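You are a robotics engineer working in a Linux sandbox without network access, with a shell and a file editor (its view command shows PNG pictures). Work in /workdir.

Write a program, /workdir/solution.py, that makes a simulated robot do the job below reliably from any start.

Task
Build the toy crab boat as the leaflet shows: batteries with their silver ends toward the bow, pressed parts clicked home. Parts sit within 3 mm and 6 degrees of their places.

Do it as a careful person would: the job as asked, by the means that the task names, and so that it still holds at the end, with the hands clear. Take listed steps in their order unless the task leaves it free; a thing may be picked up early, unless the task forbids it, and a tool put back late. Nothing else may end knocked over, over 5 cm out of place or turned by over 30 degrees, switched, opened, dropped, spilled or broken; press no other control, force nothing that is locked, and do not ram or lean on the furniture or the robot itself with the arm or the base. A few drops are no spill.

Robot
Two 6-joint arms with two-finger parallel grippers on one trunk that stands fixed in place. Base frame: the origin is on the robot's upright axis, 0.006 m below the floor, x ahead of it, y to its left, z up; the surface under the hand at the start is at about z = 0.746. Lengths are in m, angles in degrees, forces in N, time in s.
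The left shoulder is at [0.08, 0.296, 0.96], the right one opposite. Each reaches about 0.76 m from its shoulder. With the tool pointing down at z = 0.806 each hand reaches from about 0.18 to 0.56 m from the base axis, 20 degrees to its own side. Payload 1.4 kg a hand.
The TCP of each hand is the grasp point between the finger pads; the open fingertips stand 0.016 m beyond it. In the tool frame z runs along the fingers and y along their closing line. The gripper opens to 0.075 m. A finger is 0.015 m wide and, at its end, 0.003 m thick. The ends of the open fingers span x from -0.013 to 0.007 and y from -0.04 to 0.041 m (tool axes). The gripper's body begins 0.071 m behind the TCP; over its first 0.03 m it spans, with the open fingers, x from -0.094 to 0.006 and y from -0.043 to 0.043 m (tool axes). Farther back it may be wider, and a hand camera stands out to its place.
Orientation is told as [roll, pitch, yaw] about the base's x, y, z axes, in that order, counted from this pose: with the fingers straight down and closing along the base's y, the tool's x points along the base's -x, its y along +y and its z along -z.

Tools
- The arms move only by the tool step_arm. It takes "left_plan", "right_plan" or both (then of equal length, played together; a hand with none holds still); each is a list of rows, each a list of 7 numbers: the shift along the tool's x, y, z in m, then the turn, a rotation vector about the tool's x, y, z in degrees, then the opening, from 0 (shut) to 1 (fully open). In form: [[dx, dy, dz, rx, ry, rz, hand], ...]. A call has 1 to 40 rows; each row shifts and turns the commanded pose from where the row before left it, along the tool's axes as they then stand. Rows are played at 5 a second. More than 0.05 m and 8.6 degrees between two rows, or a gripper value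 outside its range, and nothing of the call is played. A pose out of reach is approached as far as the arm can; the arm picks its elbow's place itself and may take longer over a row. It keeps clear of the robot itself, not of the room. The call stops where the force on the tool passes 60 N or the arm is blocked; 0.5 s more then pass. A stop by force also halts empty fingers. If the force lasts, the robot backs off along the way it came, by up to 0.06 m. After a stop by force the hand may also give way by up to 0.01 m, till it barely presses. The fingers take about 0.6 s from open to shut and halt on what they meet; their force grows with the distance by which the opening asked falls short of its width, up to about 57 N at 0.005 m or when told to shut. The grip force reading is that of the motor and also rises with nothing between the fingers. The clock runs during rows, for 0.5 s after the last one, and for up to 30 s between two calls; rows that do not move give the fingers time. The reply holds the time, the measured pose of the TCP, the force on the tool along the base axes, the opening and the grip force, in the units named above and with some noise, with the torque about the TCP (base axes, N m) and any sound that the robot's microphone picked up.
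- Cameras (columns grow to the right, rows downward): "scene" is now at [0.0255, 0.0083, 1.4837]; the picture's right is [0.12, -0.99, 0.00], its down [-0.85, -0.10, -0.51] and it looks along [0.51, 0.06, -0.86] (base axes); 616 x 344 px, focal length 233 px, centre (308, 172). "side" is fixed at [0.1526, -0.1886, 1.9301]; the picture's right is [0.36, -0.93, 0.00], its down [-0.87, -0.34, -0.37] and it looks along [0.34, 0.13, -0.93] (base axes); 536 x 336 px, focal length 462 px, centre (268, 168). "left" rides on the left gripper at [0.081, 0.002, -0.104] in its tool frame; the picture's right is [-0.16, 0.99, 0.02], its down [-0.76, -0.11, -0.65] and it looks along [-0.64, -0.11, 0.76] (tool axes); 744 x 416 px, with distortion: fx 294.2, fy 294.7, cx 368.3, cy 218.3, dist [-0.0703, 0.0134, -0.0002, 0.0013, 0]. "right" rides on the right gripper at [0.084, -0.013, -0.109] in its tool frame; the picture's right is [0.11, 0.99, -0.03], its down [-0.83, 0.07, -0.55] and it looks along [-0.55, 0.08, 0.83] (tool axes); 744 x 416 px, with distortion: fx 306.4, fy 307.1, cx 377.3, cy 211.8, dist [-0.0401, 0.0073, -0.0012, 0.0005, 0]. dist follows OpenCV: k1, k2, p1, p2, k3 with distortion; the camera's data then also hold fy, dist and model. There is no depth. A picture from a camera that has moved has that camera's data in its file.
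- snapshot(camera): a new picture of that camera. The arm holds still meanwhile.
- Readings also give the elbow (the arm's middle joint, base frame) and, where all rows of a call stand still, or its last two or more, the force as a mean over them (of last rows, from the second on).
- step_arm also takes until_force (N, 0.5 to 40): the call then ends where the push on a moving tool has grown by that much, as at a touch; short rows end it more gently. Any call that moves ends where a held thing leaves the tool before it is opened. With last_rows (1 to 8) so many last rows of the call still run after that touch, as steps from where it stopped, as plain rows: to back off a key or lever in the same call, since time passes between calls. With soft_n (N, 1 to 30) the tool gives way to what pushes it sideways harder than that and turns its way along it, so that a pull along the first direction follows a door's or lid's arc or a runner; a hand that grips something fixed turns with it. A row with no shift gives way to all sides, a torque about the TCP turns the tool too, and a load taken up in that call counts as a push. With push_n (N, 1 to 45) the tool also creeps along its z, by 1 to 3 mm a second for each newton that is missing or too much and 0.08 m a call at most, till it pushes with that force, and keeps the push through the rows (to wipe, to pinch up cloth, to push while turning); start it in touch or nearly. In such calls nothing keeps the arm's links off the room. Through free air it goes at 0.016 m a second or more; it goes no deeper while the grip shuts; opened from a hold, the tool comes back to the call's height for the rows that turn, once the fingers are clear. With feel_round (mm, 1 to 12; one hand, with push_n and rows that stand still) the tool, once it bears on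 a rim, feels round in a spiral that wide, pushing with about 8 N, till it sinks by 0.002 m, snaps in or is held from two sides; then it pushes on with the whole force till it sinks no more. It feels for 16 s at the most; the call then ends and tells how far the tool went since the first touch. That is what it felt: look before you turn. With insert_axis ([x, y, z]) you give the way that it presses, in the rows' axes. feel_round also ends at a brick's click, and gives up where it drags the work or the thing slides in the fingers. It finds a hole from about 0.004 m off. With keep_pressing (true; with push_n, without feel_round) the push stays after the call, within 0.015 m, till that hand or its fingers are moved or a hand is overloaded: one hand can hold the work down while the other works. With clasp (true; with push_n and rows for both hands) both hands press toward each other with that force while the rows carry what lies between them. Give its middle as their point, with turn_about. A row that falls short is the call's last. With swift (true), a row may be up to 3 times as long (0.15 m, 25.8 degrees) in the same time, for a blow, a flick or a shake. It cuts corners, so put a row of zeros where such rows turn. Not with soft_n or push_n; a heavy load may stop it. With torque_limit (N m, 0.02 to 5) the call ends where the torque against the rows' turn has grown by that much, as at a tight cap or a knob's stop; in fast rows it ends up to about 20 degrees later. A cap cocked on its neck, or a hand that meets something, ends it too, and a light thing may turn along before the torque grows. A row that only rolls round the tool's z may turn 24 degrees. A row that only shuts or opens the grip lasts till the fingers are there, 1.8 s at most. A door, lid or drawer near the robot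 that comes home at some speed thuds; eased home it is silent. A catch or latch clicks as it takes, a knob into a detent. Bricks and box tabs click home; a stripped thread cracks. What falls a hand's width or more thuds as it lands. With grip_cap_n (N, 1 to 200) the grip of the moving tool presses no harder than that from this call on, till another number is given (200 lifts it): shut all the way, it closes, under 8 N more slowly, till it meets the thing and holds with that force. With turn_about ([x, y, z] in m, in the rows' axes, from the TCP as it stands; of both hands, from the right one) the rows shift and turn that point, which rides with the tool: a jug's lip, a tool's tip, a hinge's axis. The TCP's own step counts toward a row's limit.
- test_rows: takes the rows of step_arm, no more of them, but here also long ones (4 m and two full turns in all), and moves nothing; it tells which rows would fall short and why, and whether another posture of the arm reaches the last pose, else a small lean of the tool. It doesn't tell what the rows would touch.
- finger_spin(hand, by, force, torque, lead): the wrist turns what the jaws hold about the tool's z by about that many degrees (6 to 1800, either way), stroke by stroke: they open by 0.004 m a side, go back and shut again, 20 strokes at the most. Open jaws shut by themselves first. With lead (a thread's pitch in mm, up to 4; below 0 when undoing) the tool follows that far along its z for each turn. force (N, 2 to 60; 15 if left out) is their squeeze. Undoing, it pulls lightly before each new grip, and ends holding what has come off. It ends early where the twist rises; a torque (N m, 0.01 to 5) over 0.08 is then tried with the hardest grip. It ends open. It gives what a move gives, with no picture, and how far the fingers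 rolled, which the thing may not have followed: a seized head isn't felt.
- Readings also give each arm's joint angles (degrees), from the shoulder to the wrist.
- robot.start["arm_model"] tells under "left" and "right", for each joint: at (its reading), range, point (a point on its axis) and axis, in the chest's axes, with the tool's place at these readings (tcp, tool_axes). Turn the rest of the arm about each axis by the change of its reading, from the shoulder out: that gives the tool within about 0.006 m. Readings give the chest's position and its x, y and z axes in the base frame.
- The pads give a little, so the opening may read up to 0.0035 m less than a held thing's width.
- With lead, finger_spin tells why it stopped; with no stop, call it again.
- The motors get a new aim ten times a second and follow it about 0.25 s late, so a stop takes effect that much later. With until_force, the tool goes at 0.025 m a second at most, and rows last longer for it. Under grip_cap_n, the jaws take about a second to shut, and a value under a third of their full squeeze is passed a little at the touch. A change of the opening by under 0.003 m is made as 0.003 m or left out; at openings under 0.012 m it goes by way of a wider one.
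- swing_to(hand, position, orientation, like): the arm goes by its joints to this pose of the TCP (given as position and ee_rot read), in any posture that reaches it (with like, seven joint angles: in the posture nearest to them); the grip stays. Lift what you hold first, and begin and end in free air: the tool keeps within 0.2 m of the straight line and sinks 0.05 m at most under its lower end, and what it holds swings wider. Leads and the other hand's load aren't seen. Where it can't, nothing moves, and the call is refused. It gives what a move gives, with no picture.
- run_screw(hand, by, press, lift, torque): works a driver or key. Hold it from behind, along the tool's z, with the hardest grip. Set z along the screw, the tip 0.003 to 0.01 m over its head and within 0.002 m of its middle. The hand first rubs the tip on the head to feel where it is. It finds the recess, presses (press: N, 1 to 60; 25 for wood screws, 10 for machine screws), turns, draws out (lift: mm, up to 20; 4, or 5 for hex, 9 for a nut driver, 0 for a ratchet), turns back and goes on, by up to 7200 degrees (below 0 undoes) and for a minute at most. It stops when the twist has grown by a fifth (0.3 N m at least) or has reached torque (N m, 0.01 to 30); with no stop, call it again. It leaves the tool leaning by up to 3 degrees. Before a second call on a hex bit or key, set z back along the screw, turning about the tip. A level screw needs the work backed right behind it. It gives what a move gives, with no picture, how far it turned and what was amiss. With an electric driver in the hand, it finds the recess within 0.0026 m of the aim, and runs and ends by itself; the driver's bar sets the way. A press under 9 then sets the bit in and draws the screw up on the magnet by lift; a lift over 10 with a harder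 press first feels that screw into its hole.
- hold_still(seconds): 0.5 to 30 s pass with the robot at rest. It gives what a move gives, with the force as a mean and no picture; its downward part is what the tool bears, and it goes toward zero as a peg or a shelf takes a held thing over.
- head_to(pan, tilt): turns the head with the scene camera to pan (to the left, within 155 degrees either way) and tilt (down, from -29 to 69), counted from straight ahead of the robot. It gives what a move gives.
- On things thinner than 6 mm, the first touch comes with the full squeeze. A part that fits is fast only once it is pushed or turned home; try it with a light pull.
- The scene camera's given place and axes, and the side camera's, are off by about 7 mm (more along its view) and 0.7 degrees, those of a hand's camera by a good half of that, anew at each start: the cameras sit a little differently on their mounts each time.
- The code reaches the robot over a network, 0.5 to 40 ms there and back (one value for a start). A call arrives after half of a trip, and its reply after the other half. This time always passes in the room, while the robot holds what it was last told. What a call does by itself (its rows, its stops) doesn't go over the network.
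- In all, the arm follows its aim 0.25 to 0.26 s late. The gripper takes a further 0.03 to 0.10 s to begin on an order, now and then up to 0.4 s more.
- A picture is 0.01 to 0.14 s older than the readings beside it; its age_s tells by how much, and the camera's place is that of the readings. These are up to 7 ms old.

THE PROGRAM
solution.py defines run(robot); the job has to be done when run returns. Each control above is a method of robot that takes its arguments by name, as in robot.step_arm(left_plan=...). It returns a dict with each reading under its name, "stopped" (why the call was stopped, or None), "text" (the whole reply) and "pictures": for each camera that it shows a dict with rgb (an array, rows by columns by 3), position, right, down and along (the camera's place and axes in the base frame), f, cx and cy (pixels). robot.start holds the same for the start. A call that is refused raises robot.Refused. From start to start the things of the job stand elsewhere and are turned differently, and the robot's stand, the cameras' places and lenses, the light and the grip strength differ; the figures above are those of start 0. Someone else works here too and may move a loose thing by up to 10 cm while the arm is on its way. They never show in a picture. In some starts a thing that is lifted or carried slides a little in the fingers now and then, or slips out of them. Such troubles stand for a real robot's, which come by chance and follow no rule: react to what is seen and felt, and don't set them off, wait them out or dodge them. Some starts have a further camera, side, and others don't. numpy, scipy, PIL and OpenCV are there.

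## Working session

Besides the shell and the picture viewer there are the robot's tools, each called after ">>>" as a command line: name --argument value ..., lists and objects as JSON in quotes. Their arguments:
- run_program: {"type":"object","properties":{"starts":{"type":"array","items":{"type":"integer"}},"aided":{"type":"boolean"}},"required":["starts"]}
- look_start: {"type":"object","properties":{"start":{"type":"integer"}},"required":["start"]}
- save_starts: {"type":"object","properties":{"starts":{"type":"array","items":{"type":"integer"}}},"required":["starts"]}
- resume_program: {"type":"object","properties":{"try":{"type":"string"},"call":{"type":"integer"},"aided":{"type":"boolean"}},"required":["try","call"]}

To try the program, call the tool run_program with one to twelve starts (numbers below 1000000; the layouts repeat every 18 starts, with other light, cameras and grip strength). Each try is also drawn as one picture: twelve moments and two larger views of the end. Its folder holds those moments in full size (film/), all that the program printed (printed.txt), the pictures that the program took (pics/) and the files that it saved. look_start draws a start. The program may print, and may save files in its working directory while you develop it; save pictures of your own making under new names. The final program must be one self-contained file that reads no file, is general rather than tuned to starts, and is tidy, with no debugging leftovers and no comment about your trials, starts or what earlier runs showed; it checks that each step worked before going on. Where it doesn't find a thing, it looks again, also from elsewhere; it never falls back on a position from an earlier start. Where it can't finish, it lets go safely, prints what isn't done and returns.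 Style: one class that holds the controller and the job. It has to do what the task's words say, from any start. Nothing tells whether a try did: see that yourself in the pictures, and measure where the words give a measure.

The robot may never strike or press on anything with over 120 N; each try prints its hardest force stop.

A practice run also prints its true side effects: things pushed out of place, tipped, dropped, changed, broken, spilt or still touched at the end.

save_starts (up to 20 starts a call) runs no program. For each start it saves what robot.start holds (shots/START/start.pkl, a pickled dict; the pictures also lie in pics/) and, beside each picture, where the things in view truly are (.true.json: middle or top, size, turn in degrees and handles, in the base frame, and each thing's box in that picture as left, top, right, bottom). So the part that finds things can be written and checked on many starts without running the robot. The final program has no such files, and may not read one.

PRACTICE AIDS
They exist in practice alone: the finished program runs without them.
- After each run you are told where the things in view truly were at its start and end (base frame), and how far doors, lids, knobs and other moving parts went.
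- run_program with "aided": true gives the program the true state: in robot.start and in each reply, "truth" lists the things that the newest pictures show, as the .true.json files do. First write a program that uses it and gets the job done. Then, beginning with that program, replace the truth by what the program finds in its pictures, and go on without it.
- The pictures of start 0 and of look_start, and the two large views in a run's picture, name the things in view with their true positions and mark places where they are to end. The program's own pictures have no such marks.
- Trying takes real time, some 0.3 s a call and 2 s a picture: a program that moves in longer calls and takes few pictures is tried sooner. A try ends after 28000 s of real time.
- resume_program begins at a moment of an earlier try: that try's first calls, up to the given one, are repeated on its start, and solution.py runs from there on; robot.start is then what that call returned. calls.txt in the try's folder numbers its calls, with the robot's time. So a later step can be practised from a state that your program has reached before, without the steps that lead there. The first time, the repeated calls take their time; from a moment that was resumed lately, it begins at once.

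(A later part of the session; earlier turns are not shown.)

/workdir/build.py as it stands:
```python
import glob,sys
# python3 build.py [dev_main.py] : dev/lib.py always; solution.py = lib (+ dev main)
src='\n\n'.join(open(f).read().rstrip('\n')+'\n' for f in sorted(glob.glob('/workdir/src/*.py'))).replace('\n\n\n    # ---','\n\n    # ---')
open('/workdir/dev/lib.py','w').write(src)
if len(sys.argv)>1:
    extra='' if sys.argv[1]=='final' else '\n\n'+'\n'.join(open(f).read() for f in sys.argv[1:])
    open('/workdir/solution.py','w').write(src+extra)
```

```bash
cd /workdir; cat src/60_control.py src/62_look.py src/64_handle.py src/66_job.py
```

```text
# ---------------------------------------------------------------- the controller and the job

PARKED = (40, -10, 90, 70, 0, 0)
FULL_OPENING = 75


class BoatBuilder:
    """Surveys the table, then fetches and fits the parts in the leaflet's order."""

    def __init__(self, robot):
        self.robot, self.rng = robot, np.random.default_rng(0)
        self.arms = {hand: Record(hand=hand, faults=FAULT_MEAN, asked=FULL_OPENING, held=None, grasp=None)
                     for hand in SIDE}
        self.level, self.clicks = np.eye(4), 0
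        self.read(robot.start)
        for arm in self.arms.values():
            arm.aim, arm.extra_lead = arm.joints, np.zeros((2, 6))
            arm.lens = new_view(robot.start["pictures"][arm.hand])

    # ------------------------------------------------------------ talking to the robot

    def read(self, reply):
        """Takes in a reply; the tool's pose sharpens the rounded joint angles."""
        self.reply = reply
        self.clicks += reply["text"].count("click")
        for hand, arm in self.arms.items():
            given, side = np.array(reply[hand + "_joint angles"]), SIDE[hand]
            joints = (given[[0, 1, 3, 4, 5, 6]] - (0, 0, 0, 0, 90, 0)) * (-side, 1, 1, 1, side, side)
            rot = Rotation.from_euler("xyz", reply[hand + "_ee_rot"], degrees=True).as_matrix() @ TOOL[:3, :3]
            frames = arm_frames(arm_root(hand), joints)
            off = np.r_[1000 * np.array(reply[hand + "_position"]) - frames[6, :3, 3],
                        six_of(pose(rot) @ inverse(frames[6]))[3:]]
            weight = np.repeat([1, 57], 3)
            rows = jacobian(frames, frames[6, :3, 3]) * weight[:, None]
            arm.joints = joints + np.linalg.solve(rows.T @ rows + np.eye(6), rows.T @ (off * weight))
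            arm.opening, arm.squeeze = 1000 * reply[hand + "_opening"], reply[hand + "_grasp_force"]
            arm.force = np.array(reply[hand + "_contact_force"])

    def swing(self, arm, joints):
        """Goes by the joints through free air; afterwards the arm's aim is known exactly."""
        tool = tool_pose(arm_root(arm.hand), joints)
        angles = Rotation.from_matrix(tool[:3, :3] @ TOOL[:3, :3]).as_euler("xyz", degrees=True)
        self.read(self.robot.swing_to(hand=arm.hand, position=(tool[:3, 3] / 1000).tolist(), orientation=angles.tolist()))
        arm.aim = np.array(joints, float)

    def play(self, arm, aims, **options):
        """Gives the motors one aim after the other; tells whether all were played."""
        aims = in_steps(np.vstack([arm.aim, aims]), 45, 8)
        for first in range(0, len(aims), 40):
            chunk = np.vstack([arm.aim, aims[first:first + 40]])
            tools = tool_pose(arm_root(arm.hand), chunk)
            steps = six_of(inverse(tools[:-1]) @ tools[1:])
            rows = np.c_[steps[:, :3] / 1000, np.degrees(steps[:, 3:]), np.full(len(steps), arm.asked / FULL_OPENING)]
            self.read(self.robot.step_arm(**{arm.hand + "_plan": rows.tolist()}, **options))
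            arm.aim = chunk[-1]
            if self.reply["stopped"]:
                self.swing(arm, np.clip(arm.joints, JOINT_LOW, JOINT_HIGH))
                return False
        return True

    # ------------------------------------------------------------ moving

    def posture(self, arm):
        """Where the arm's links truly stand."""
        return true_joints(arm.joints, np.tanh((arm.aim - arm.joints) / 0.3), arm.faults)

    def tool(self, arm):
        return tool_pose(arm.root, self.posture(arm))

    def aims_for(self, arm, postures, ways):
        """The aims that bring the links to postures, with the joints sliding the given ways."""
        joints = 2 * postures - true_joints(postures, 0.9 * ways, arm.faults)
        return joints + friction_lead(joints, ways)

    def glide(self, arm, postures, pace=40, **options):
        """Goes through postures at so many millimetres a row, leading each joint by its friction."""
        way = in_steps(np.vstack([self.posture(arm), postures]), pace / 8, min(pace / 5, 7) / 8)
        gone = np.arange(4, len(way) - 5, 8).tolist() + [max(len(way) - back, 0) for back in (4, 1, 1, 1)]
        way = np.vstack([self.posture(arm), way[gone]])
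        ways, sliding = [], np.clip((arm.aim - arm.joints) / abs(friction_lead(arm.joints, 1)), -1, 1)
        for change in np.diff(way, axis=0):
            sliding = np.clip(sliding + change / 0.15, -1, 1)
            ways.append(sliding)
        return self.play(arm, self.aims_for(arm, way[1:], np.array(ways)), **options)

    def slide(self, arm, tool, pace=12, **options):
        """Goes straight to a tool pose."""
        start = self.tool(arm)
        tools = start @ nudge(np.linspace(0, 1, 7)[1:, None] * six_of(inverse(start) @ tool))
        postures = np.clip(solve_arm(arm.root, tools), JOINT_LOW - 2 + arm.faults[0], JOINT_HIGH + 2 + arm.faults[0])
        return self.glide(arm, postures, pace, **options)

    def obstacles(self, arm, *without):
        """What an arm has to keep clear of."""
        bodies = [thing for thing in self.scene() if not any(thing is other for other in (arm.held, *without))]
        return obstacles_of(bodies + [self.trunk] + self.bodies_of(self.arms[OTHER[arm.hand]]))

    def bodies_of(self, arm, own=False):
        return arm_bodies(arm_frames(arm.root, self.posture(arm)), arm.opening, arm.mount, own)

    def scene(self):
        return [thing for thing in self.things if thing.pose is not None]

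    def travel(self, arm, goal):
        """Goes round the obstacles to a posture; tells whether it got there."""
        way = find_way(arm, self.obstacles(arm), self.posture(arm), goal, max(arm.opening, arm.asked), self.rng)
        return way is not None and self.glide(arm, np.repeat(way[1:], 8, 0)[:-7], 30 if arm.held else 40)

    def settle(self, arm, target, offset, allowed, tries=10):
        """Steps single joints till the tool's pose times offset is at target.

        allowed weighs the miss (shift and turn along the room's axes) so that a length of one is near enough.
        Joints stick and then jump, so the set of them is moved that is likeliest to end close."""
        least, noise = np.array([.15, .45, .25, .35, .1, .12]), np.array([.08, .2, .15, .17, .07, .09])
        for attempt in range(tries + 1):
            frames = arm_frames(arm.root, self.posture(arm))
            now = frames[6] @ offset
            miss = allowed @ np.r_[target[:3, 3] - now[:3, 3], six_of(target @ inverse(now))[3:]]
            if length(miss) < 1 + 0.06 * attempt or attempt == tries:
                return length(miss)
            effect = allowed @ jacobian(frames, now[:3, 3])
            moving = np.array(list(itertools.product((0, 1), repeat=6))[1:])
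            steps = np.linalg.pinv(np.concatenate([effect * moving[:, None], np.tile(np.eye(6) / 4, (63, 1, 1))], 1))
            steps = moving * (steps[..., :len(miss)] @ miss)
            steps = np.sign(steps) * np.maximum(abs(steps), least)
            cost = length(steps @ effect.T - miss) ** 2 + moving @ (length(effect.T) * noise) ** 2 / 3 + length(steps) ** 2 / 8
            change, before = steps[cost.argmin()], arm.joints
            way, side = np.sign(change), ((change > 0).astype(int), np.arange(6))
            lead, rest = friction_lead(before, way), friction_lead(before, 0)
            kept = np.clip(arm.aim - before, *(friction_lead(before, way) for way in (-0.75, 0.75)))
            aim = before + np.where(way, change + lead + way * arm.extra_lead[side], kept)
            self.play(arm, [before + np.where(way, (lead + rest) / 2, kept), aim, aim])
            short = way * (before + change - arm.joints)
            arm.extra_lead[side] = np.clip(arm.extra_lead[side] + 0.4 * np.clip(short, -0.4, 0.4), -0.4, 0.8)
    # ------------------------------------------------------------ looking

    def look(self, arm):
        """A picture from an arm's camera, with the pose that the calibrated arm gives it."""
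        view = new_view(self.robot.snapshot(camera=arm.hand)["pictures"][arm.hand])
        view.pose, view.slack = self.tool(arm) @ arm.mount, np.repeat([0.6, 0.002], 3)
        view.robot = [body for one in self.arms.values() for body in self.bodies_of(one, one is arm)]
        view.white, view.odds = arm.white, arm.odds
        return view

    def park(self, arm):
        parked = mirrored(arm.hand, PARKED)
        return abs(self.posture(arm) - parked).max() < 6 or self.travel(arm, parked)

    def others(self, *without):
        return [thing for thing in self.scene() if not any(thing is other for other in without)]

    def look_at(self, points, part, count, distance, views=()):
        """Adds so many pictures of the points to the views, from different sides; the part hides nothing."""
        views = list(views)
        arm = min((arm for arm in self.arms.values() if not arm.held), key=lambda arm: length(points.mean(0) - arm.root[:3, 3]))
        arm.asked = 0
        self.park(self.arms[OTHER[arm.hand]])
        for _ in range(count):
            plan = plan_view(arm, points, self.others(part), self.obstacles(arm), [view.pose[:3, 3] for view in views],
                             distance, self.rng)
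            if plan.posture is not None and self.travel(arm, plan.posture):
                views.append(self.look(arm))
        return views

    def search(self, part, views, middle, reach):
        """Seeks a part within reach of a point, however it may lie."""
        scene = self.others(part)
        for view in views:
            index_colours(view, self.top, scene)
        spots = grid(middle - reach, middle + reach, 12 if part.kind in BIG else 4).reshape(-1, 3)
        spots = spots[inside(self.top, spots) > 0]
        spots[:, 2] = ground_under(spots, [thing for thing in scene if thing.kind != "leaflet"])[0]
        for rests, count, lean in ((part.rests[:2], 8, 0), (part.rests, 20, 10)):
            found = find_thing(views, part, spots, scene, rests, self.rng, count, lean)
            if found and found.score > 0.45:
                break
        return found

    def locate(self, part):
        """Looks where a part should be, and farther and farther round if it isn't there."""
        middle, ring = carry(part.pose, part.mesh.middle), turn(Z, np.arange(0, 360, 30))[:, :3, 0]
        views = self.look_at(carry(part.pose, surface_points(part.mesh, 24)[0]), part, 2, 120 + part.mesh.radius)
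        found = fitted(views, part, part.pose, self.others(part), 4)
        for reach in (60, 140, 300):
            if found and found.score > 0.45:
                break
            views = self.look_at(middle + 0.6 * reach * ring, part, 1 + reach // 100, 130 + reach / 2, views)
            found = self.search(part, views, middle, reach)
        if found:
            part.pose, part.sure = found.pose, True
        return bool(found)

    def refit(self, part, views, spread, base=None, carrier=None):
        """Fits a part to new pictures, in which the thing that it sits on, if any, tells where the cameras are."""
        focus = None if part.kind in BIG else carry(part.pose, part.mesh.middle * (1, 1, 0))
        return fit_edges(views, self.scene() + [TABLE], part, spread, [base] if base else [], carrier, (10, 5, 3), focus=focus)
    # ------------------------------------------------------------ handling parts

    def set_fingers(self, arm, opening, **options):
        arm.asked = opening
        self.play(arm, [arm.aim] * 4, **options)

    def holding(self, arm):
        """Whether the hand still has its part; keeps the part's pose up to date."""
        if arm.held:
            arm.held.pose = self.tool(arm) @ arm.grasp
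            if arm.opening < min(0.3 * arm.width, 2.5):
                arm.held.sure, arm.held = False, None
        return bool(arm.held)

    def let_go(self, arm, opening):
        """Opens the hand and draws it back along its fingers."""
        self.holding(arm)
        self.set_fingers(arm, min(max(opening, arm.opening + 5), FULL_OPENING))
        arm.held = None
        self.slide(arm, shift(z=2) @ self.tool(arm) @ shift(z=-BACK_OFF))

    def pick(self, part, move):
        """Takes a part as planned, after a last look at it, and lifts it."""
        arm, part.pose = move.arm, move.start
        self.park(self.arms[OTHER[arm.hand]])
        arm.asked = move.openings[0]
        if not self.travel(arm, solve_arm(arm.root, part.pose @ move.grip @ shift(z=-BACK_OFF))):
            return False
        view = self.look(arm)
        view.slack = view.slack / 4
        fit = self.refit(part, [view], upright_spread(part.pose, 2, 0.7, 1.5, 4))
        far, turned = apart(part.pose @ move.grip, move.start @ move.grip)
        part.sure = fit.scores[0] > 0.3 and far < 6 and turned < 10
        if not part.sure:
            part.pose = move.start
            return False
        tool, pad = part.pose @ move.grip, shift(PAD_X, 0, 10)
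        for back, loose in ((14, 2.5), (0, 1)):
            self.slide(arm, tool @ shift(z=-back))
            self.settle(arm, tool @ shift(z=-back) @ pad, pad, np.diag([1, 1, 1, 40, 40, 40]) / loose, 6)
        grasp = inverse(self.tool(arm)) @ part.pose
        self.set_fingers(arm, 0, grip_cap_n=40)
        if move.centre is not None:
            line, centre = grasp[:3, :3] @ move.grip[:3, 1], carry(grasp, move.centre)
            grasp = pose(at=centre * (1, 0, 1)) @ nudge([0, 0, 0, *np.cross(line, Y)]) @ pose(at=-centre) @ grasp
        arm.held, arm.grasp, arm.width = part, grasp, move.width
        if self.holding(arm) and (move.centre is None or -4.5 < arm.opening - move.width < 2.5):
            self.slide(arm, shift(z=LIFT) @ self.tool(arm))
            if self.holding(arm):
                return True
        part.sure = False
        self.let_go(arm, move.openings[0])
        return False

    def push(self, arm, point, forces, posture=None):
        """Leans on a point that the hand touches with one force after the other, from where the joints are."""
        joints = arm.joints if posture is None else self.aims_for(arm, posture, np.zeros(6))
        levers = np.degrees(jacobian(arm_frames(arm.root, self.posture(arm)), point)[:3]) / 1000
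        return self.play(arm, joints + np.array(forces) @ levers / STIFFNESS)

    def set_down(self, part, move):
        """Puts the held part on the table, to be taken again by a better grip."""
        arm, tool = move.arm, move.goal @ inverse(move.arm.grasp)
        if self.travel(arm, solve_arm(arm.root, shift(z=LIFT) @ tool)) and self.holding(arm):
            self.slide(arm, shift(z=5) @ tool)
            self.settle(arm, shift(z=5) @ move.goal, arm.grasp, np.diag([.2, .2, .4, 50, 50, 10]), 4)
            self.slide(arm, shift(z=-2) @ tool, 4)
            self.push(arm, move.goal[:3, 3], [0 * Z] * 2)
            self.let_go(arm, min(move.width + 16, FULL_OPENING))
        part.sure = False

    def line_up(self, arm, part, base, goal, height, spread):
        """Looks with both cameras, then brings the held part over its seat; gives the seat as this arm reckons it."""
        views = [self.look(arm), self.look(self.arms[OTHER[arm.hand]])]
        self.holding(arm)
        reckoned = views[0].pose
        fit = self.refit(part, views, spread, base, views[0])
        arm.grasp = arm.mount @ inverse(views[0].pose) @ part.pose
        goals = goal @ lookalikes(part, 1)
        return reckoned @ inverse(views[0].pose) @ goals[apart(goals, part.pose)[1].argmin()], fit

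    def shoulder_arc(self, arm, point, rise):
        """The turn of the shoulder that raises a point by so much: its degrees and its pose."""
        frames = arm_frames(arm.root, self.posture(arm))
        degrees = rise / jacobian(frames, point)[2, 1]
        return degrees, frames[1] @ turn(Y, degrees) @ inverse(frames[1])

    def hover(self, arm, part, mouth, loose):
        """Settles the held part where the shoulder alone will take it down into its seat's mouth."""
        over = self.shoulder_arc(arm, mouth[:3, 3], 5)[1] @ mouth
        drift = (over - mouth)[:2, 3] / 5
        swing = max(part.mesh.radius * (part.kind != "mast"), 15) / 0.5
        allowed = np.diag([1 / 0.4, 1 / 0.4, 1 / 2.5, max(swing / 3, 30), max(swing / 3, 30), swing]) / loose
        allowed[:2, 2] = -drift * allowed[0, 0]
        return self.settle(arm, over, arm.grasp, allowed)

    def height_over(self, arm, seat):
        return (self.tool(arm) @ arm.grasp - seat)[2, 3]

    def insert(self, arm, part, step, seat):
        """Lowers the held part from over its seat; tells whether it went in."""
        entry, point = step.entry * self.scale, seat[:3, 3]
        shoulder = np.eye(6)[1]
        lead = friction_lead(arm.joints, shoulder)[1]
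        down = self.shoulder_arc(arm, point, entry - 2.5 - self.height_over(arm, seat))[0]
        start = arm.aim * (1 - shoulder) + arm.joints * shoulder
        self.play(arm, start + np.outer(lead + down * np.array([0, .25, .5, .75, 1, 1]), shoulder))
        tool = self.tool(arm)
        sunk = solve_arm(arm.root, shift(z=step.drop - self.height_over(arm, seat)) @ tool)
        circle = turn(Z, np.arange(0, 720, 60))[:, :3, 0]
        for sway in (0, 2, 3.5):
            self.push(arm, point, np.vstack([np.outer([0, .3, .6, 1], -5 * Z), (sway * circle - 4 * Z)[:12 * bool(sway)], [-5 * Z] * 2]), sunk)
            if self.height_over(arm, seat) < step.drop + 1.2:
                break
        return self.height_over(arm, seat) < entry - 2

    def press_home(self, arm, point):
        """Presses harder and harder, till something clicks."""
        before, joints, last = self.clicks, self.posture(arm), 5
        for force in (10, 16, 23, 31, 40):
            if self.clicks == before:
                self.push(arm, point, np.outer([*np.linspace(last, force, 4), force], -Z), joints)
                last = force
        self.push(arm, point, np.outer(np.linspace(last, 2, 5), -Z), joints)
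        return self.clicks > before

    def seat(self, part, step, move):
        """Takes the held part to its seat, with the other hand's camera watching, and puts it in."""
        arm, watcher, base = move.arm, self.arms[OTHER[move.arm.hand]], self.named(step.base)
        entry, goal = step.entry * self.scale, shift(z=-step.drop) @ move.goal
        tool = move.goal @ move.grip
        if not (self.travel(arm, solve_arm(arm.root, shift(z=entry + 25) @ tool)) and self.holding(arm)):
            return
        self.slide(arm, shift(z=entry + 12) @ goal @ inverse(arm.grasp))
        self.holding(arm)
        worker = [body for place in (shift(z=entry) @ tool, tool, tool @ shift(z=-BACK_OFF)) for body in
                  arm_bodies(arm_frames(arm.root, solve_arm(arm.root, place)), arm.opening, arm.mount, False)]
        points = surface_points(part.mesh, 40)[0]
        points = carry(shift(z=[0, entry + 5]) @ goal, points[points[:, 2] < 40]).reshape(-1, 3)
        watcher.asked = 0
        plan = plan_view(watcher, points, self.others(part) + worker[:len(worker) // 3], obstacles_of(self.scene() + worker + [self.trunk]),
                         [(tool @ arm.mount)[:3, 3]], 130 + 80 * (part.kind in BIG), self.rng)
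        if plan.posture is not None:
            self.travel(watcher, plan.posture)
        spread = upright_spread(part.pose, 2, 2, 4, 4)
        for attempt in range(3):
            for loose in (2, 1):
                seat, fit = self.line_up(arm, part, base, goal, entry, spread)
                self.hover(arm, part, shift(z=entry - 0.5) @ seat, loose)
                spread = upright_spread(part.pose, 0.7, 0.7, 2, 2)
            before = self.clicks
            if self.insert(arm, part, step, seat):
                part.clicked = self.clicks > before or self.press_home(arm, carry(self.tool(arm), (PAD_X, 0, 8)))
                break
            self.slide(arm, shift(z=8) @ self.tool(arm))
        self.push(arm, seat[:3, 3], [-Z] * 2)
        self.let_go(arm, move.openings[1])
        part.pose = goal @ inverse(seat) @ part.pose
        fit = self.refit(part, [self.look(arm), self.look(watcher)], upright_spread(part.pose, 2, 3, 5, 5), base)
        part.sure = fit.scores[0] > 0.35
    # ------------------------------------------------------------ the job

    def named(self, kind):
        return next(thing for thing in self.things if thing.kind == kind)

    def goal_of(self, step):
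        return self.named(step.base).pose @ pose(at=self.scale * step.at)

    def misfit(self, part, step):
        """How a part lies off its seat: the shift of its middle along the boat's axes, and the turn."""
        poses = inverse(self.goal_of(step)) @ part.pose @ lookalikes(part, 1)
        turns = apart(poses, np.eye(4))[1]
        return carry(poses[turns.argmin()], part.mesh.middle) - part.mesh.middle, turns.min()

    def plan_stop(self, part, goals, rise, obstacles, limit=np.inf):
        """A move to a free place on the table from which the part can go on to its seat, if it costs less than limit."""
        arms, starts = list(self.arms.values()), part.pose @ lookalikes(part, 10)
        lying = angle(starts[:, None, 2, :3], part.rests[:, 2, :3]).min(0).argmin()
        stops = free_stops(part, part.rests[sorted({0, lying})], self.top, obstacles, self.rng, 200)
        onward = np.minimum(link_costs(arms, part, stops, goals, rise, obstacles), 100 + length(stops[:, :2, 3] - (380, 0)) / 20)
        total, best = onward + link_costs(arms, part, stops, starts, LIFT, obstacles), None
        for number in np.argsort(total)[:8]:
            if total[number] < limit:
                first = best_move(arms, part, part.pose, stops[number] @ lookalikes(part, 10), LIFT, obstacles)
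                second = first and best_move(arms, part, first.goal, goals, rise, obstacles)
                if first and first.cost + (second.cost if second else max(onward[number], 100)) < limit:
                    best, limit = first, first.cost + (second.cost if second else max(onward[number], 100))
        return best

    def plan_fetch(self, part, goals, rise, obstacles):
        """A move by a rough grip to a free place on the table."""
        moves = [plan_snatch(arm, part, obstacles, self.rng) for arm in self.arms.values()]
        move = min(filter(None, moves), key=lambda move: move.cost, default=None)
        if move:
            middle = carry(part.pose, part.mesh.middle)
            rest = shift(-middle[0], -middle[1], -carry(part.pose, part.mesh.corners)[:, 2].min()) @ part.pose
            stops = free_stops(part, rest[None], self.top, obstacles, self.rng, 1500)
            tools = np.array([stops, shift(z=LIFT) @ stops]) @ move.grip
            cost = posture_cost(move.arm, tools).max(0) + posture_cost(move.arm, tools[0] @ shift(z=-BACK_OFF))
            balls = hand_balls(move.arm, move.width + 16, True)
            cost[ball_room(obstacles, shift(z=6) @ tools[0], balls, 6) < 4] = np.inf
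            kept = np.flatnonzero(np.isfinite(cost))[:150]
            onward = link_costs(list(self.arms.values()), part, stops[kept], goals, rise, obstacles)
            if len(kept):
                move.goal = stops[kept][(cost[kept] / 3 + np.minimum(onward, 40 + length(stops[kept, :2, 3] - (380, 0)) / 20)).argmin()]
                return move
        return None

    def fit_part(self, step):
        """Does one step of the leaflet; whatever goes wrong, it looks and goes on from what it sees."""
        part = next(thing for thing in self.things if thing.kind == step.kind and not thing.fitted)
        part.grips = grips_of(part, self.scale, self.arms["left"])
        for _ in range(10):
            if not part.sure and not self.locate(part):
                continue
            off, turned = self.misfit(part, step)
            if length(off) < 2.2 and turned < 4.5:
                part.fitted = True
                return True
            goals, rise = shift(z=step.drop) @ self.goal_of(step) @ lookalikes(part, 10), step.entry + 25
            obstacles = obstacles_of(self.others(part) + [self.trunk])
            direct = best_move(self.arms.values(), part, part.pose, goals, rise, obstacles)
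            detour = None
            if not direct or direct.cost > 18:
                detour = self.plan_stop(part, goals, rise, obstacles, 1.15 * direct.cost if direct else np.inf)
            move = detour or direct or self.plan_fetch(part, goals, rise, obstacles)
            if not move:
                return False
            if self.pick(part, move):
                self.seat(part, step, move) if move is direct else self.set_down(part, move)
        return False
```

```bash
cd /workdir/dev; cat m_base.py m_q.py data.py vis.py sub.py
```

```text
import pickle,time,os,glob,sys,functools,copy
np.set_printoptions(precision=1,suppress=True,linewidth=200);cv2.setNumThreads(1)
START=int(os.getcwd().split('start')[-1].split('_')[0]);T0=time.time();OUT=open('log.txt','w');DEV=Record(n=0,b=None,k=0,depth=0,pics=0,truth={})
def P(*x): print('%4d %4.0f %4.0f'%(DEV.n,DEV.b.reply['t'] if DEV.b else 0,time.time()-T0)+' '*DEV.depth,*x,file=OUT,flush=True)
class Spy:
    def __init__(s,r): s.r=r;s.start=r.start;s.Refused=r.Refused
    def __getattr__(s,k):
        def f(**kw):
            try: r=getattr(s.r,k)(**kw)
            except s.r.Refused as e: DEV.n+=1;P('REFUSED',k,e);raise
            DEV.n+=1
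            if k=='snapshot':
                DEV.pics+=1;DEV.truth=r.get('truth') or []
            else:
                for l in r['text'].split('\n'):
                    if l and not l.startswith(('t:','left_','right_','chest','head pan')) and 'joints allow' not in l: P('!',l[:200])
            return r
        return f
def crop(v,at,size,n,lines):
    a=np.array(at)-v.pose[:3,3];d=length(a);a=a/d;r=unit(np.cross(a,Z));W=pose(np.stack([r,np.cross(a,r),a],1),v.pose[:3,3]);f=n*d/size
    y,x=np.mgrid[:n,:n];uv=to_pixels(v,carry(inverse(v.pose)@W,np.stack([(x-n/2)/f,(y-n/2)/f,1+0*x],-1))).astype(np.float32)
    im=(255*(cv2.remap(v.rgb,uv,None,cv2.INTER_CUBIC)/255)**.8).astype(np.uint8)
    for l in lines:
        if l.view is v:
            p=carry(inverse(W)@l.body.pose,l.edges.points)
            for q in p[:,:2]/p[:,2:]*f+n/2:
                if abs(q).max()<3000: cv2.circle(im,(int(q[0]*16),int(q[1]*16)),10,(0,255,255) if l.body is lines[0].body else (255,0,255),-1,cv2.LINE_AA,4)
    return im
def where(p): return '%s up%s hd%.0f'%(p.pose[:3,3],p.pose[2,:3],heading(p.pose[:3,0])) if p.pose is not None else None
def mv(m): return m and '%s c%.0f w%.0f op%s tilt %.0f>%.0f to%s'%(m.arm.hand,m.cost,m.width,np.array(m.openings),angle((m.start@m.grip)[:3,2],-Z),angle((m.goal@m.grip)[:3,2],-Z),m.goal[:3,3])
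def hook(name,before=None,after=None):
    if not hasattr(BoatBuilder,name): return
    f=getattr(BoatBuilder,name)
    def g(s,*a,**k):
        c=before and before(s,*a,**k);DEV.depth+=1;r=f(s,*a,**k);DEV.depth-=1
        if after: after(s,r,c,*a,**k)
        return r
    setattr(BoatBuilder,name,g)
def save(s,*a):
    d={k:v for k,v in vars(s).items() if k not in('robot','reply','views')};keep=[(a,a.odds) for a in s.arms.values()]
    for a,_ in keep: a.odds=None
    pickle.dump(d,open('ck%d.pkl'%DEV.n,'wb'))
    for a,o in keep: a.odds=o
def slim(v): return Record(**{k:x for k,x in vars(v).items() if k not in('odds','code','grain')})
def refit0(s,part,views,spread,base=None,carrier=None,**k):
    pickle.dump(Record(scale=s.scale,things=[(t.kind,t.pose,t is part,t is base) for t in s.scene() if t.kind!='leaflet'],views=[slim(v) for v in views],spread=spread,carrier=carrier is not None),open('fit%d.pkl'%DEV.n,'wb'));return part.pose,[v.pose for v in views]
def refit1(s,r,c,part,views,spread,base=None,carrier=None,**k):
    m=carry(part.pose,part.mesh.middle*(1,1,.3));P('refit',part.kind,'sc',(100*np.array(r.scores)).astype(int),r.counts,'moved',m-carry(c[0],part.mesh.middle*(1,1,.3)),'%.1f'%apart(c[0],part.pose)[1],'cams',*[carry(v.pose@inverse(p),m)-m for v,p in zip(views,c[1])] if base else '')
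    cv2.imwrite('fit%d.jpg'%DEV.n,np.hstack([crop(v,m,min(2*part.mesh.radius+40,110 if part.kind!='deck' else 400),330,r.lines) for v in views])[...,::-1])
hook('refit',refit0,refit1)
hook('fit_part',lambda s,st:(save(s),P('=====',st.kind)),lambda s,r,c,st:P('=====',st.kind,r))
hook('pick',lambda s,p,m:(save(s),P('pick',p.kind,where(p),mv(m))),lambda s,r,c,p,m:P('picked',r,'op %.1f'%m.arm.opening,m.arm.squeeze))
hook('settle',lambda s,*a,**k:DEV.n,lambda s,r,c,*a,**k:(r>1.4 or DEV.n-c>5) and P('settle',DEV.n-c,'%.1f'%r))
hook('travel',None,lambda s,r,c,a,g:r or P('NO WAY',a.hand,s.posture(a),g))
hook('locate',None,lambda s,r,c,p:P('locate',r,where(p)))
hook('search',None,lambda s,r,c,p,v,m,re:P('search',re,len(v),r and '%.2f'%r.score))
hook('misfit',None,lambda s,r,c,p,st:length(r[0])<30 and P('misfit',r[0],'%.1f'%r[1]))
hook('insert',lambda s,a,p,st,seat:(setattr(DEV,'seat',seat),P('insert q',s.posture(a))),lambda s,r,c,*a:P('inserted',r))
hook('push',None,lambda s,r,c,a,pt,f,*x:a.held and hasattr(DEV,'seat') and length(DEV.seat[:3,3]-pt)<100 and P('push',np.array(f)[-1][2],len(f),six_of(inverse(DEV.seat)@s.tool(a)@a.grasp)*[1,1,1,57,57,57],a.force))
def quick(b):
    d=glob.glob(f'/workdir/runs/01[234]_start{START}')[0];D=pickle.load(open(d+'/cal.pkl','rb'));R=pickle.load(open(d+'/det.pkl','rb'));I=inverse(R.level)
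    b.level,b.scale,b.top,b.things,b.trunk=R.level,R.s,R.top,[R.leaflet],Record(mesh=TRUNK_MESH,pose=I)
    for (h,a),f in zip(b.arms.items(),D.faults):
        a.root,a.faults,a.mount=I@arm_root(h)@nudge(f[4]),f,D.mount[h]@nudge(f[3]);b.swing(a,mirrored(h,PARKED));a.asked=0;a.white=R.white[h];a.odds=paint_odds(a.white)
    for k,p,*_ in R.P: t=new_thing(k,R.s);t.pose=p;b.things.append(t)
def begin(robot,resume=None):
    b=DEV.b=BoatBuilder(Spy(robot))
    if robot.start['t']>0:
        d,DEV.n=open('/workdir/dev/resume').read().split();DEV.n=int(DEV.n);vars(b).update(pickle.load(open(f'/workdir/runs/{d}/ck{DEV.n}.pkl','rb')))
        for a in b.arms.values(): a.odds=paint_odds(a.white)
    else: quick(b)
    return b
def run(robot):
    b=begin(robot);done=[t.kind for t in b.things[1:] if t.fitted]
    for st in STEPS[:NSTEP]:
        if st.kind in done: done.remove(st.kind);continue
        if not b.fit_part(st): break
NSTEP=2
import os;os.environ.setdefault('OPENBLAS_NUM_THREADS','1')
import sys;sys.path.insert(0,'/workdir/dev')
from lib import *
import kin0,pickle,glob,time
from mont import mont
np.set_printoptions(precision=2,suppress=True,linewidth=220)
def logdir(s): return '/workdir/runs/008_start9' if s=='c' else glob.glob(f'/workdir/runs/01[234]_start{s}')[0]
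def views_of(L):
    V=[];mount={}
    for l in L:
        v=new_view(l['pic']);r=l['read'];v.hand=l['cam'] if l['cam'] in SIDE else None;v.arms={};v.tag=l['tag'];v.truth=l['truth']
        for h in SIDE:
            T=pose(kin0.rpy(*r[h+'_ee_rot']),1e3*np.array(r[h+'_position']));q=kin0.canon(h,r[h+'_joint angles'])
            F=arm_frames(arm_root(h),q);J=jacobian(F,F[6,:3,3]);e=np.r_[T[:3,3]-F[6,:3,3],six_of(T@inverse(F[6]))[3:]];w=np.array([10]*3+[1000]*3)
            q=q+np.linalg.lstsq(np.r_[J*w[:,None],np.eye(6)/.04],np.r_[e*w,np.zeros(6)],rcond=None)[0]
            v.arms[h]=Record(joints=q,lean=np.tanh((kin0.ik(h,*l['cmd'][h])[0]-q)/.3),opening=1e3*r[h+'_opening'])
            if h==v.hand: mount.setdefault(h,[]).append(six_of(inverse(tool_pose(arm_root(h),q))@v.pose))
        V.append(v)
    return V,{h:nudge(np.mean(m,0)) for h,m in mount.items()},mount
def predictor(V,mount):
    base=np.array([v.pose for v in V]);I={h:[i for i,v in enumerate(V) if v.hand==h] for h in SIDE}
    Q={h:np.array([V[i].arms[h].joints for i in I[h]]) for h in SIDE};Ln={h:np.array([V[i].arms[h].lean for i in I[h]]) for h in SIDE}
    def predict(f):
        out=base.copy()
        for h,g in zip(SIDE,f.reshape(2,-1,6)): out[I[h]]=tool_pose(arm_root(h)@nudge(g[4]),true_joints(Q[h],Ln[h],g))@mount[h]@nudge(g[3])
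        return out
    return predict
if __name__=='__main__':
  cv2.setNumThreads(1)
  for s in sys.argv[1:]:
    t=time.time();V,mount,mm=views_of(pickle.load(open(logdir(s)+'/log.pkl','rb')) if s!='c' else pickle.load(open(logdir(9)+'/log.pkl','rb'))+pickle.load(open(logdir(s)+'/log.pkl','rb'))[2:95])
    masks={h:1-cv2.dilate((np.percentile([v.rgb.max(2) for v in V if v.hand==h],80,axis=0)<110).astype(np.uint8),np.ones((13,13))) for h in SIDE}
    f=logdir(s)+'/sight.pkl'
    if not os.path.exists(f): pickle.dump(track_marks(V,[find_marks(v,masks.get(v.hand)) for v in V]),open(f,'wb'))
    S=pickle.load(open(f,'rb'));t1=time.time();pr=predictor(V,mount)
    faults,C,P,share=bundle_adjust(V,S,pr);d,a=apart(pr(faults),C)
    print(s,len(S[0]),'min',np.bincount(S[0]).min(),'fit %.2f'%share,'res mm %.2f %.2f deg %.3f %.3f'%(np.median(d[1:]),d[1:].max(),np.median(a[1:]),a[1:].max()),'t %.0f %.0f'%(t1-t,time.time()-t1),flush=True)
    for v,c in zip(V,C):
        v.pose=c
        for h,g in zip(SIDE,faults): v.arms[h].frames=arm_frames(arm_root(h)@nudge(g[4]),true_joints(v.arms[h].joints,v.arms[h].lean,g))
    pickle.dump(Record(V=V,mount=mount,faults=faults,P=P),open(logdir(s)+'/cal.pkl','wb'))
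def load(s):
    D=pickle.load(open(logdir(s)+'/cal.pkl','rb'));tr={}
    for v in D.V[:33]:
        for t in v.truth or []: tr[(t['name'],tuple(np.round(t['centre'],2)))]=t
    D.truth=list(tr.values());d=[t for t in D.truth if t['name']=='boat deck'][0];D.s=max(d['size'])/.36
    D.z=np.median([1e3*(t['centre'][2]-t['size'][2]/2) for t in D.truth]);return D
from data import *
import lib,copy
KIND={'boat hull':'hull','parts board':'rack','ballast bar':'ballast','boat motor':'motor','battery':'battery','boat rudder':'rudder','boat deck':'deck','toy creel':'creel','winch drum':'drum','fish hatch':'hatch','boat mast':'mast','life ring':'ring','wheelhouse':'wheelhouse','cabin roof':'roof','red side light':'red light','green side light':'green light','smoke stack':'stack'}
def solids(k,ns=vars(lib)): return ns['light_shape'](k.split()[0]+' lamp') if 'light' in k else ns[k+'_shape']()
def table(z): return Record(kind='table',mesh=mesh_of([block('table',500,-50,900,1700,-20,-6)]),pose=shift(z=z) if np.isscalar(z) else z)
def crop(v,at,size,n,bodies,scene,dots=True,aspect=1.):
    a=np.array(at)-v.pose[:3,3];d=length(a);a=a/d;r=unit(np.cross(a,Z));h=int(n*aspect);w=Record(pose=pose(np.stack([r,np.cross(a,r),a],1),v.pose[:3,3]),focal=np.ones(2)*n*d/size,centre=np.array([n/2,h/2]),dist=np.zeros(5))
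    y,x=np.mgrid[:h,:n];P=np.stack([(x-n/2)/w.focal[0],(y-h/2)/w.focal[0],1+0*x],-1);uv=to_pixels(v,carry(inverse(v.pose)@w.pose,P)).astype(np.float32)
    im=cv2.remap(v.rgb,uv,None,cv2.INTER_CUBIC);im=(255*(im/255)**.8).astype(np.uint8)
    for b in bodies if dots else []:
        for p in to_pixels(w,carry(inverse(w.pose)@b.pose,visible_edges(v,b,scene,3000).points)):
            if abs(p).max()<5000: cv2.circle(im,(int(p[0]*16),int(p[1]*16)),11,(0,255,255),-1,cv2.LINE_AA,4)
    return im
def best_views(V,at,k,rad=20):
    r=[]
    for i,v in enumerate(V):
        L=carry(inverse(v.pose),at)
        if L[2]>20 and in_picture(v,to_pixels(v,L),300*rad/L[2]) and cast(v.pose[:3,3],unit(at-v.pose[:3,3])[None],v.robot)[0][0]>length(L): r.append((length(L),i))
    return [V[i] for _,i in sorted(r)[:k]]

def prep(D):
    V=D.V[1:];g=np.stack(np.meshgrid(np.arange(330,700,15),np.arange(-550,450,15),[D.z]),-1).reshape(-1,3)
    for v in V:
        v.slack=np.array([.2]*3+[.0006]*3);v.robot=[b for h,a in v.arms.items() for b in arm_bodies(a.frames,a.opening,D.mount[h],h==v.hand)]
    for h in SIDE:
        c=[]
        for v in V:
            if v.hand==h:
                L=carry(inverse(v.pose),g);uv=to_pixels(v,L);c.append(sample(v.rgb,uv)[(L[:,2]>0)&in_picture(v,uv)&(cast(v.pose[:3,3],unit(g-v.pose[:3,3]),v.robot)[3]<0)])
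        c=np.vstack(c).astype(float);w=np.median(c[c.min(1)>.75*c.max(1)],0)
        for v in V:
            if v.hand==h: v.white=w
    return V
def world(n):
    D=load(n);D.V=prep(D);s,D.T,P=pickle.load(open(logdir(n)+'/poses.pkl','rb'));D.things=[Record(kind=k,mesh=mesh_of(solids(k),s),pose=p) for k,p in P];D.scene=D.things+[table(D.T)];D.n=n;return D
def store(D): pickle.dump((D.s,D.T,[(b.kind,b.pose) for b in D.things]),open(logdir(D.n)+'/poses.pkl','wb'))
def sub(f,*pairs):
    f='/workdir/'+f;s=open(f).read()
    for a,b in zip(pairs[::2],pairs[1::2]):
        if isinstance(a,tuple):
            i=s.index(a[0]);j=s.index(a[1],i+1) if a[1] else len(s);s=s[:i]+b+s[j:]
        else:
            assert a in s,(f,a);s=s.replace(a,b)
    open(f,'w').write(s)
```

View /workdir/dev/leaflet.png

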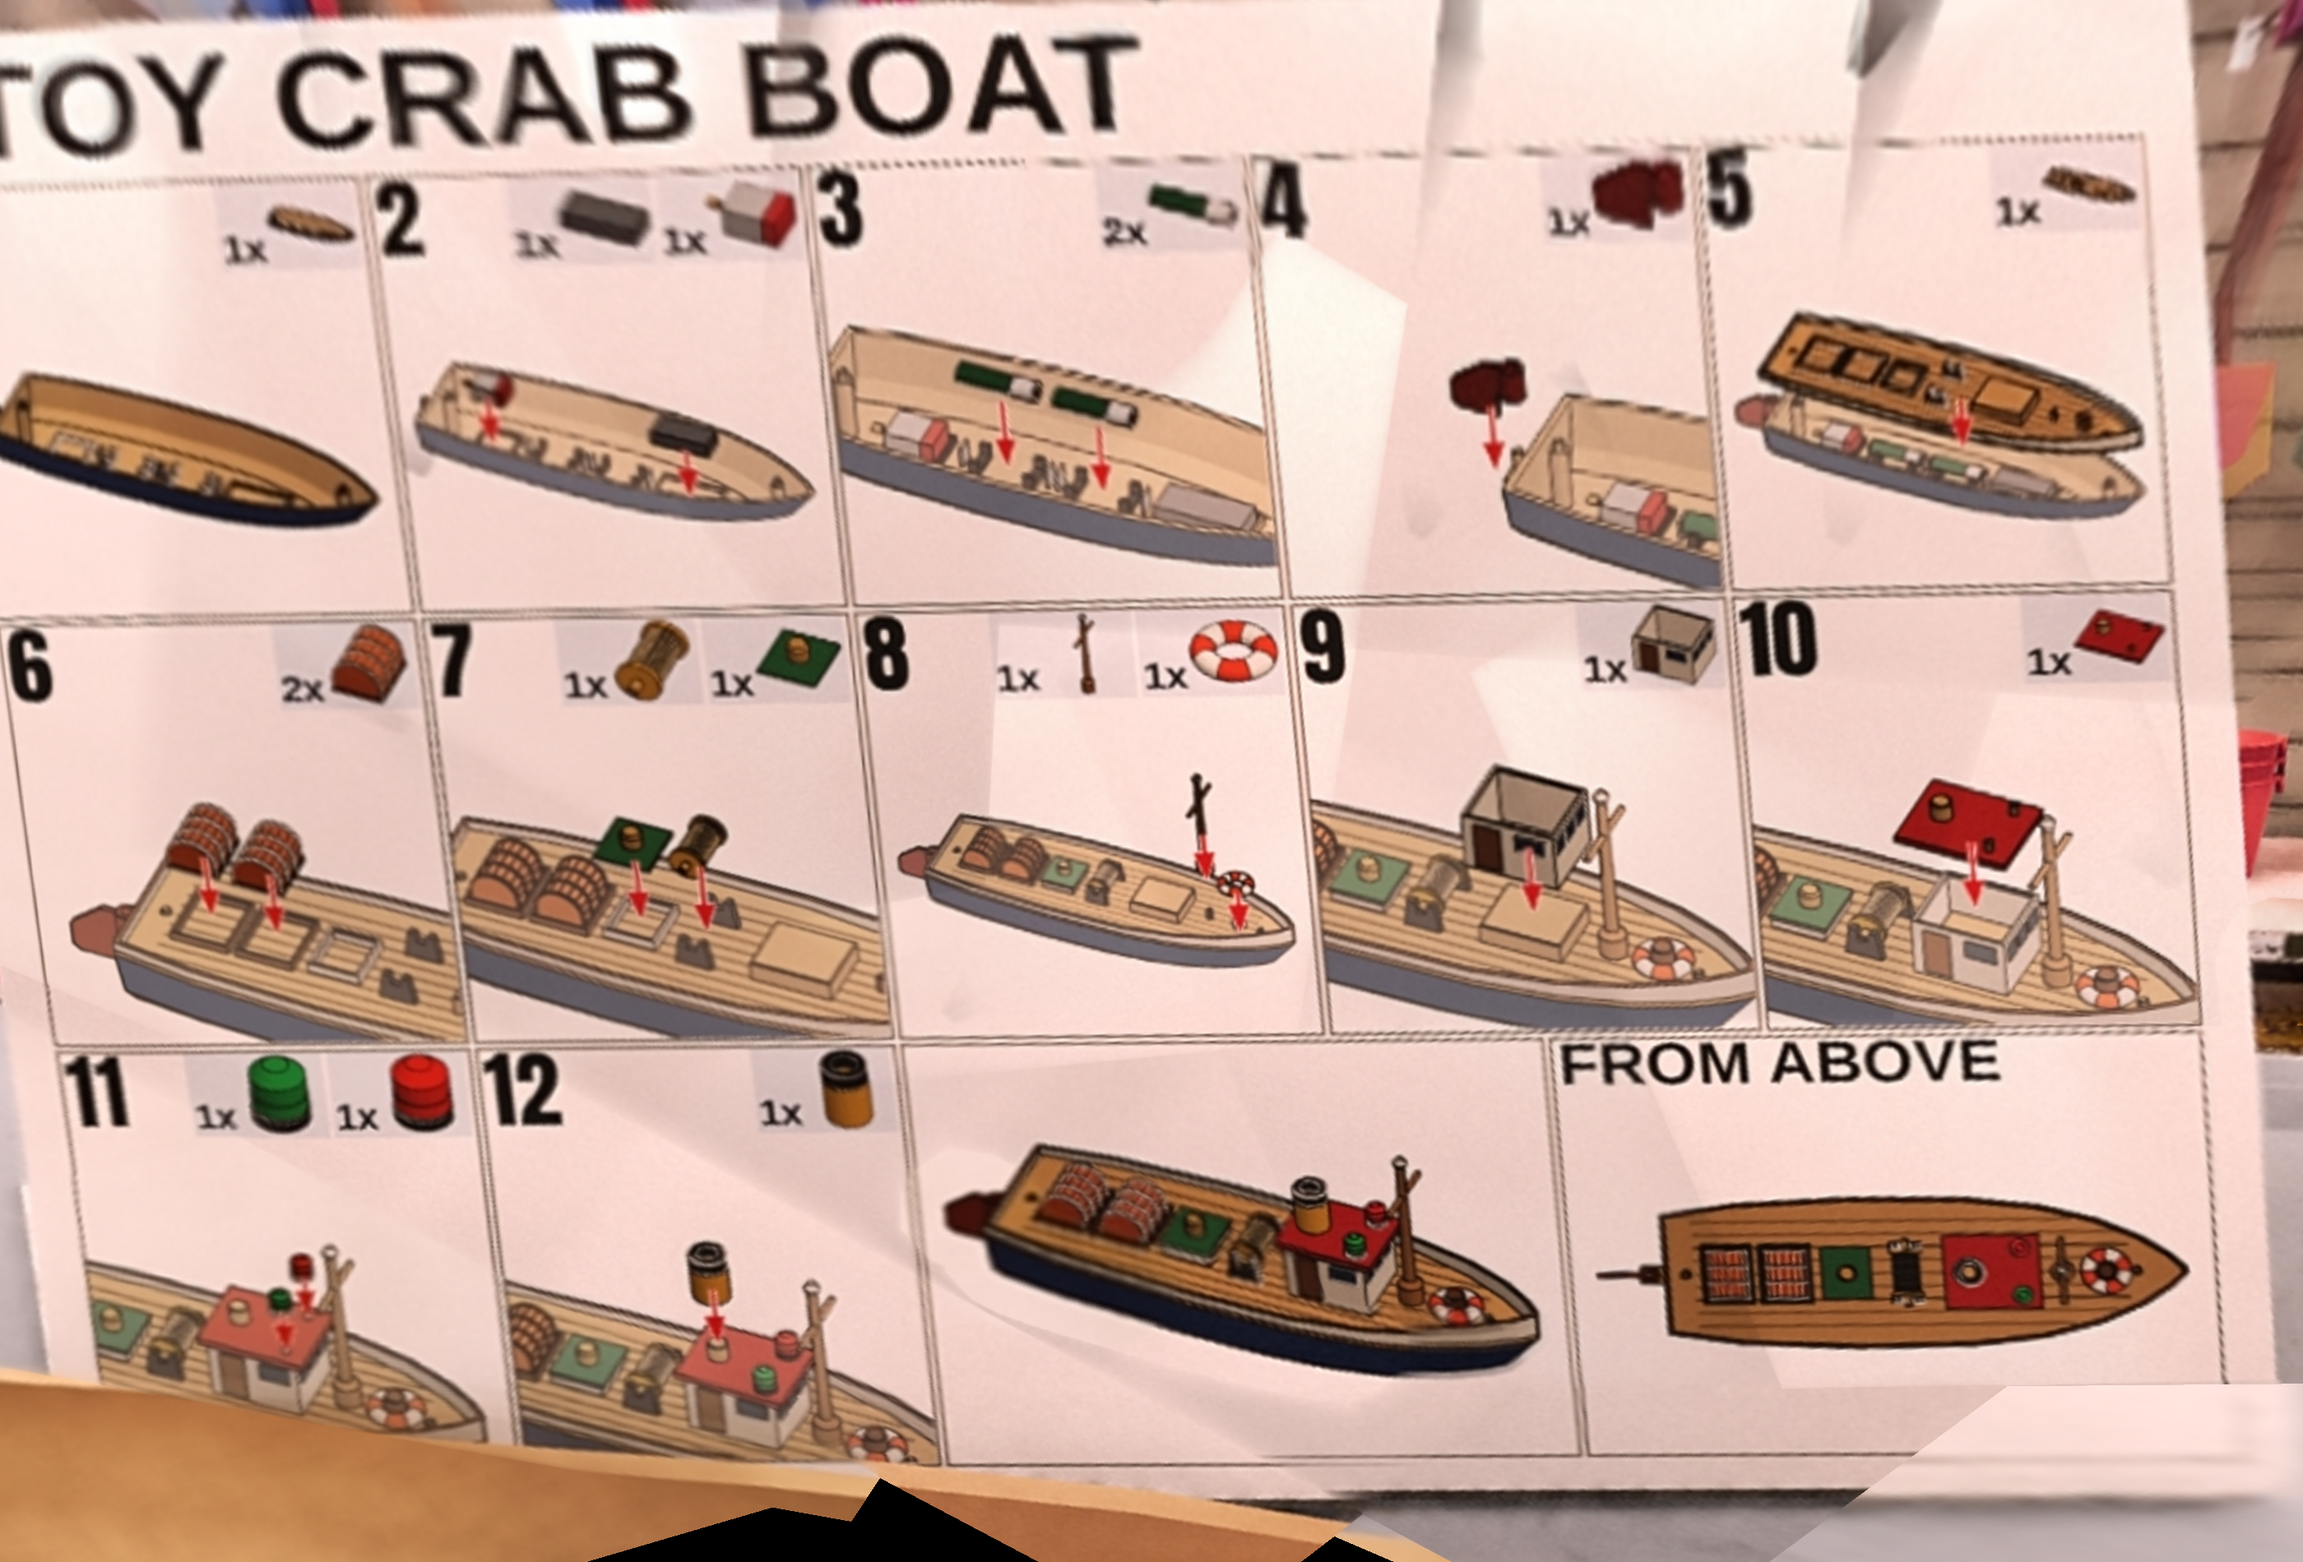

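```bash
sleep 240; cat /tmp/d1.txt /tmp/d2.txt
```

```text
2 t 19 29 s 0.998 0.999 5079 
7 t 18 29 s 0.999 0.999 5962  | ballast 0.40 [545.  54.]
0 t 17 29 s 1.001 1.001 6039 
1 t 18 27 s 1.000 0.999 6344  | creel 0.62 [5. 4.] | battery 0.72 [3. 5.]
3 t 17 27 s 1.001 1.000 6259  | creel 0.71 [3. 1.]
9 t 20 29 s 1.000 1.004 6187 
14 t 21 30 s 1.000 1.000 6641  | motor 0.58 [0. 6.]
10 t 21 31 s 1.000 1.001 7491  | hull 0.44  | ballast 0.43 [375.  80.]
11 t 16 25 s 1.001 1.000 6311 
12 t 15 27 s 0.999 1.000 6159 
```

```bash
sleep 170; cat /tmp/d1.txt /tmp/d2.txt; cd /workdir; python3 build.py dev/m_base.py dev/m_q.py
```

```text
2 t 19 29 s 0.998 0.999 5079 
7 t 18 29 s 0.999 0.999 5962  | ballast 0.40 [545.  54.]
0 t 17 29 s 1.001 1.001 6039 
1 t 18 27 s 1.000 0.999 6344  | creel 0.62 [5. 4.] | battery 0.72 [3. 5.]
3 t 17 27 s 1.001 1.000 6259  | creel 0.71 [3. 1.]
4 t 17 28 s 0.998 0.997 5168  | wheelhouse 0.54 [3. 1.]
5 t 19 29 s 1.001 1.001 5821 
6 t 17 25 s 1.001 1.002 5917 
8 t 15 27 s 1.000 0.998 6127  | battery 0.45 [ 4. 12.]
9 t 20 29 s 1.000 1.004 6187 
14 t 21 30 s 1.000 1.000 6641  | motor 0.58 [0. 6.]
10 t 21 31 s 1.000 1.001 7491  | hull 0.44  | ballast 0.43 [375.  80.]
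11 t 16 25 s 1.001 1.000 6311 
12 t 15 27 s 0.999 1.000 6159 
13 t 15 25 s 1.001 1.002 5776 
15 t 18 31 s 1.000 1.001 6167 
16 t 17 27 s 1.000 1.000 6514 
17 t 16 28 s 0.998 0.999 6062 
```

>>> run_program --starts '[14]' --aided true

```text
start 14: the program ran to its end; ended at 800 s after 252 calls; force stops 0; side effects: none; picture: runs/019_start14/film.png
truly, at the start (base frame, m): ballast bar middle [0.505, -0.33, 0.755], turned 43.0 degrees; toy creel middle [0.407, 0.25, 0.761], turned -125.0 degrees; toy creel middle [0.346, 0.171, 0.761], turned -41.0 degrees; fish hatch middle [0.569, -0.482, 0.758], turned 83.0 degrees; winch drum middle [0.606, 0.256, 0.759], turned -107.0 degrees; wheelhouse middle [0.769, -0.444, 0.769], turned 71.0 degrees; smoke stack middle [0.423, -0.4, 0.765], turned 73.0 degrees; boat mast middle [0.604, 0.446, 0.815], turned 121.0 degrees; life ring middle [0.644, -0.479, 0.752], turned -60.0 degrees; boat rudder middle [0.638, 0.113, 0.769], turned -82.0 degrees; battery middle [0.262, 0.088, 0.754], turned -7.0 degrees; battery middle [0.42, 0.143, 0.754], turned 30.0 degrees; boat motor middle [0.506, 0.444, 0.757], turned -114.0 degrees; boat deck middle [0.371, -0.185, 0.76], turned -86.0 degrees; cabin roof middle [0.377, 0.388, 0.759], turned 125.0 degrees; red side light middle [0.222, 0.285, 0.754], turned 62.0 degrees
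truly, at the end (base frame, m): ballast bar middle [0.567, -0.154, 0.782], turned 103.0 degrees; toy creel middle [0.407, 0.25, 0.761], turned -125.0 degrees; toy creel middle [0.346, 0.171, 0.761], turned -41.0 degrees; fish hatch middle [0.569, -0.482, 0.758], turned 83.0 degrees; winch drum middle [0.606, 0.256, 0.759], turned -107.0 degrees; wheelhouse middle [0.769, -0.444, 0.769], turned 71.0 degrees; smoke stack middle [0.423, -0.4, 0.765], turned 73.0 degrees; boat mast middle [0.604, 0.446, 0.815], turned 121.0 degrees; life ring middle [0.644, -0.479, 0.752], turned -60.0 degrees; boat rudder middle [0.638, 0.113, 0.769], turned -82.0 degrees; battery middle [0.262, 0.088, 0.754], turned -7.0 degrees; battery middle [0.42, 0.143, 0.754], turned 30.0 degrees; boat motor middle [0.506, 0.444, 0.757], turned -114.0 degrees; boat deck middle [0.371, -0.185, 0.76], turned -86.0 degrees; cabin roof middle [0.377, 0.388, 0.759], turned 125.0 degrees; green side light middle [0.429, -0.45, 0.754], turned 46.0 degrees
```

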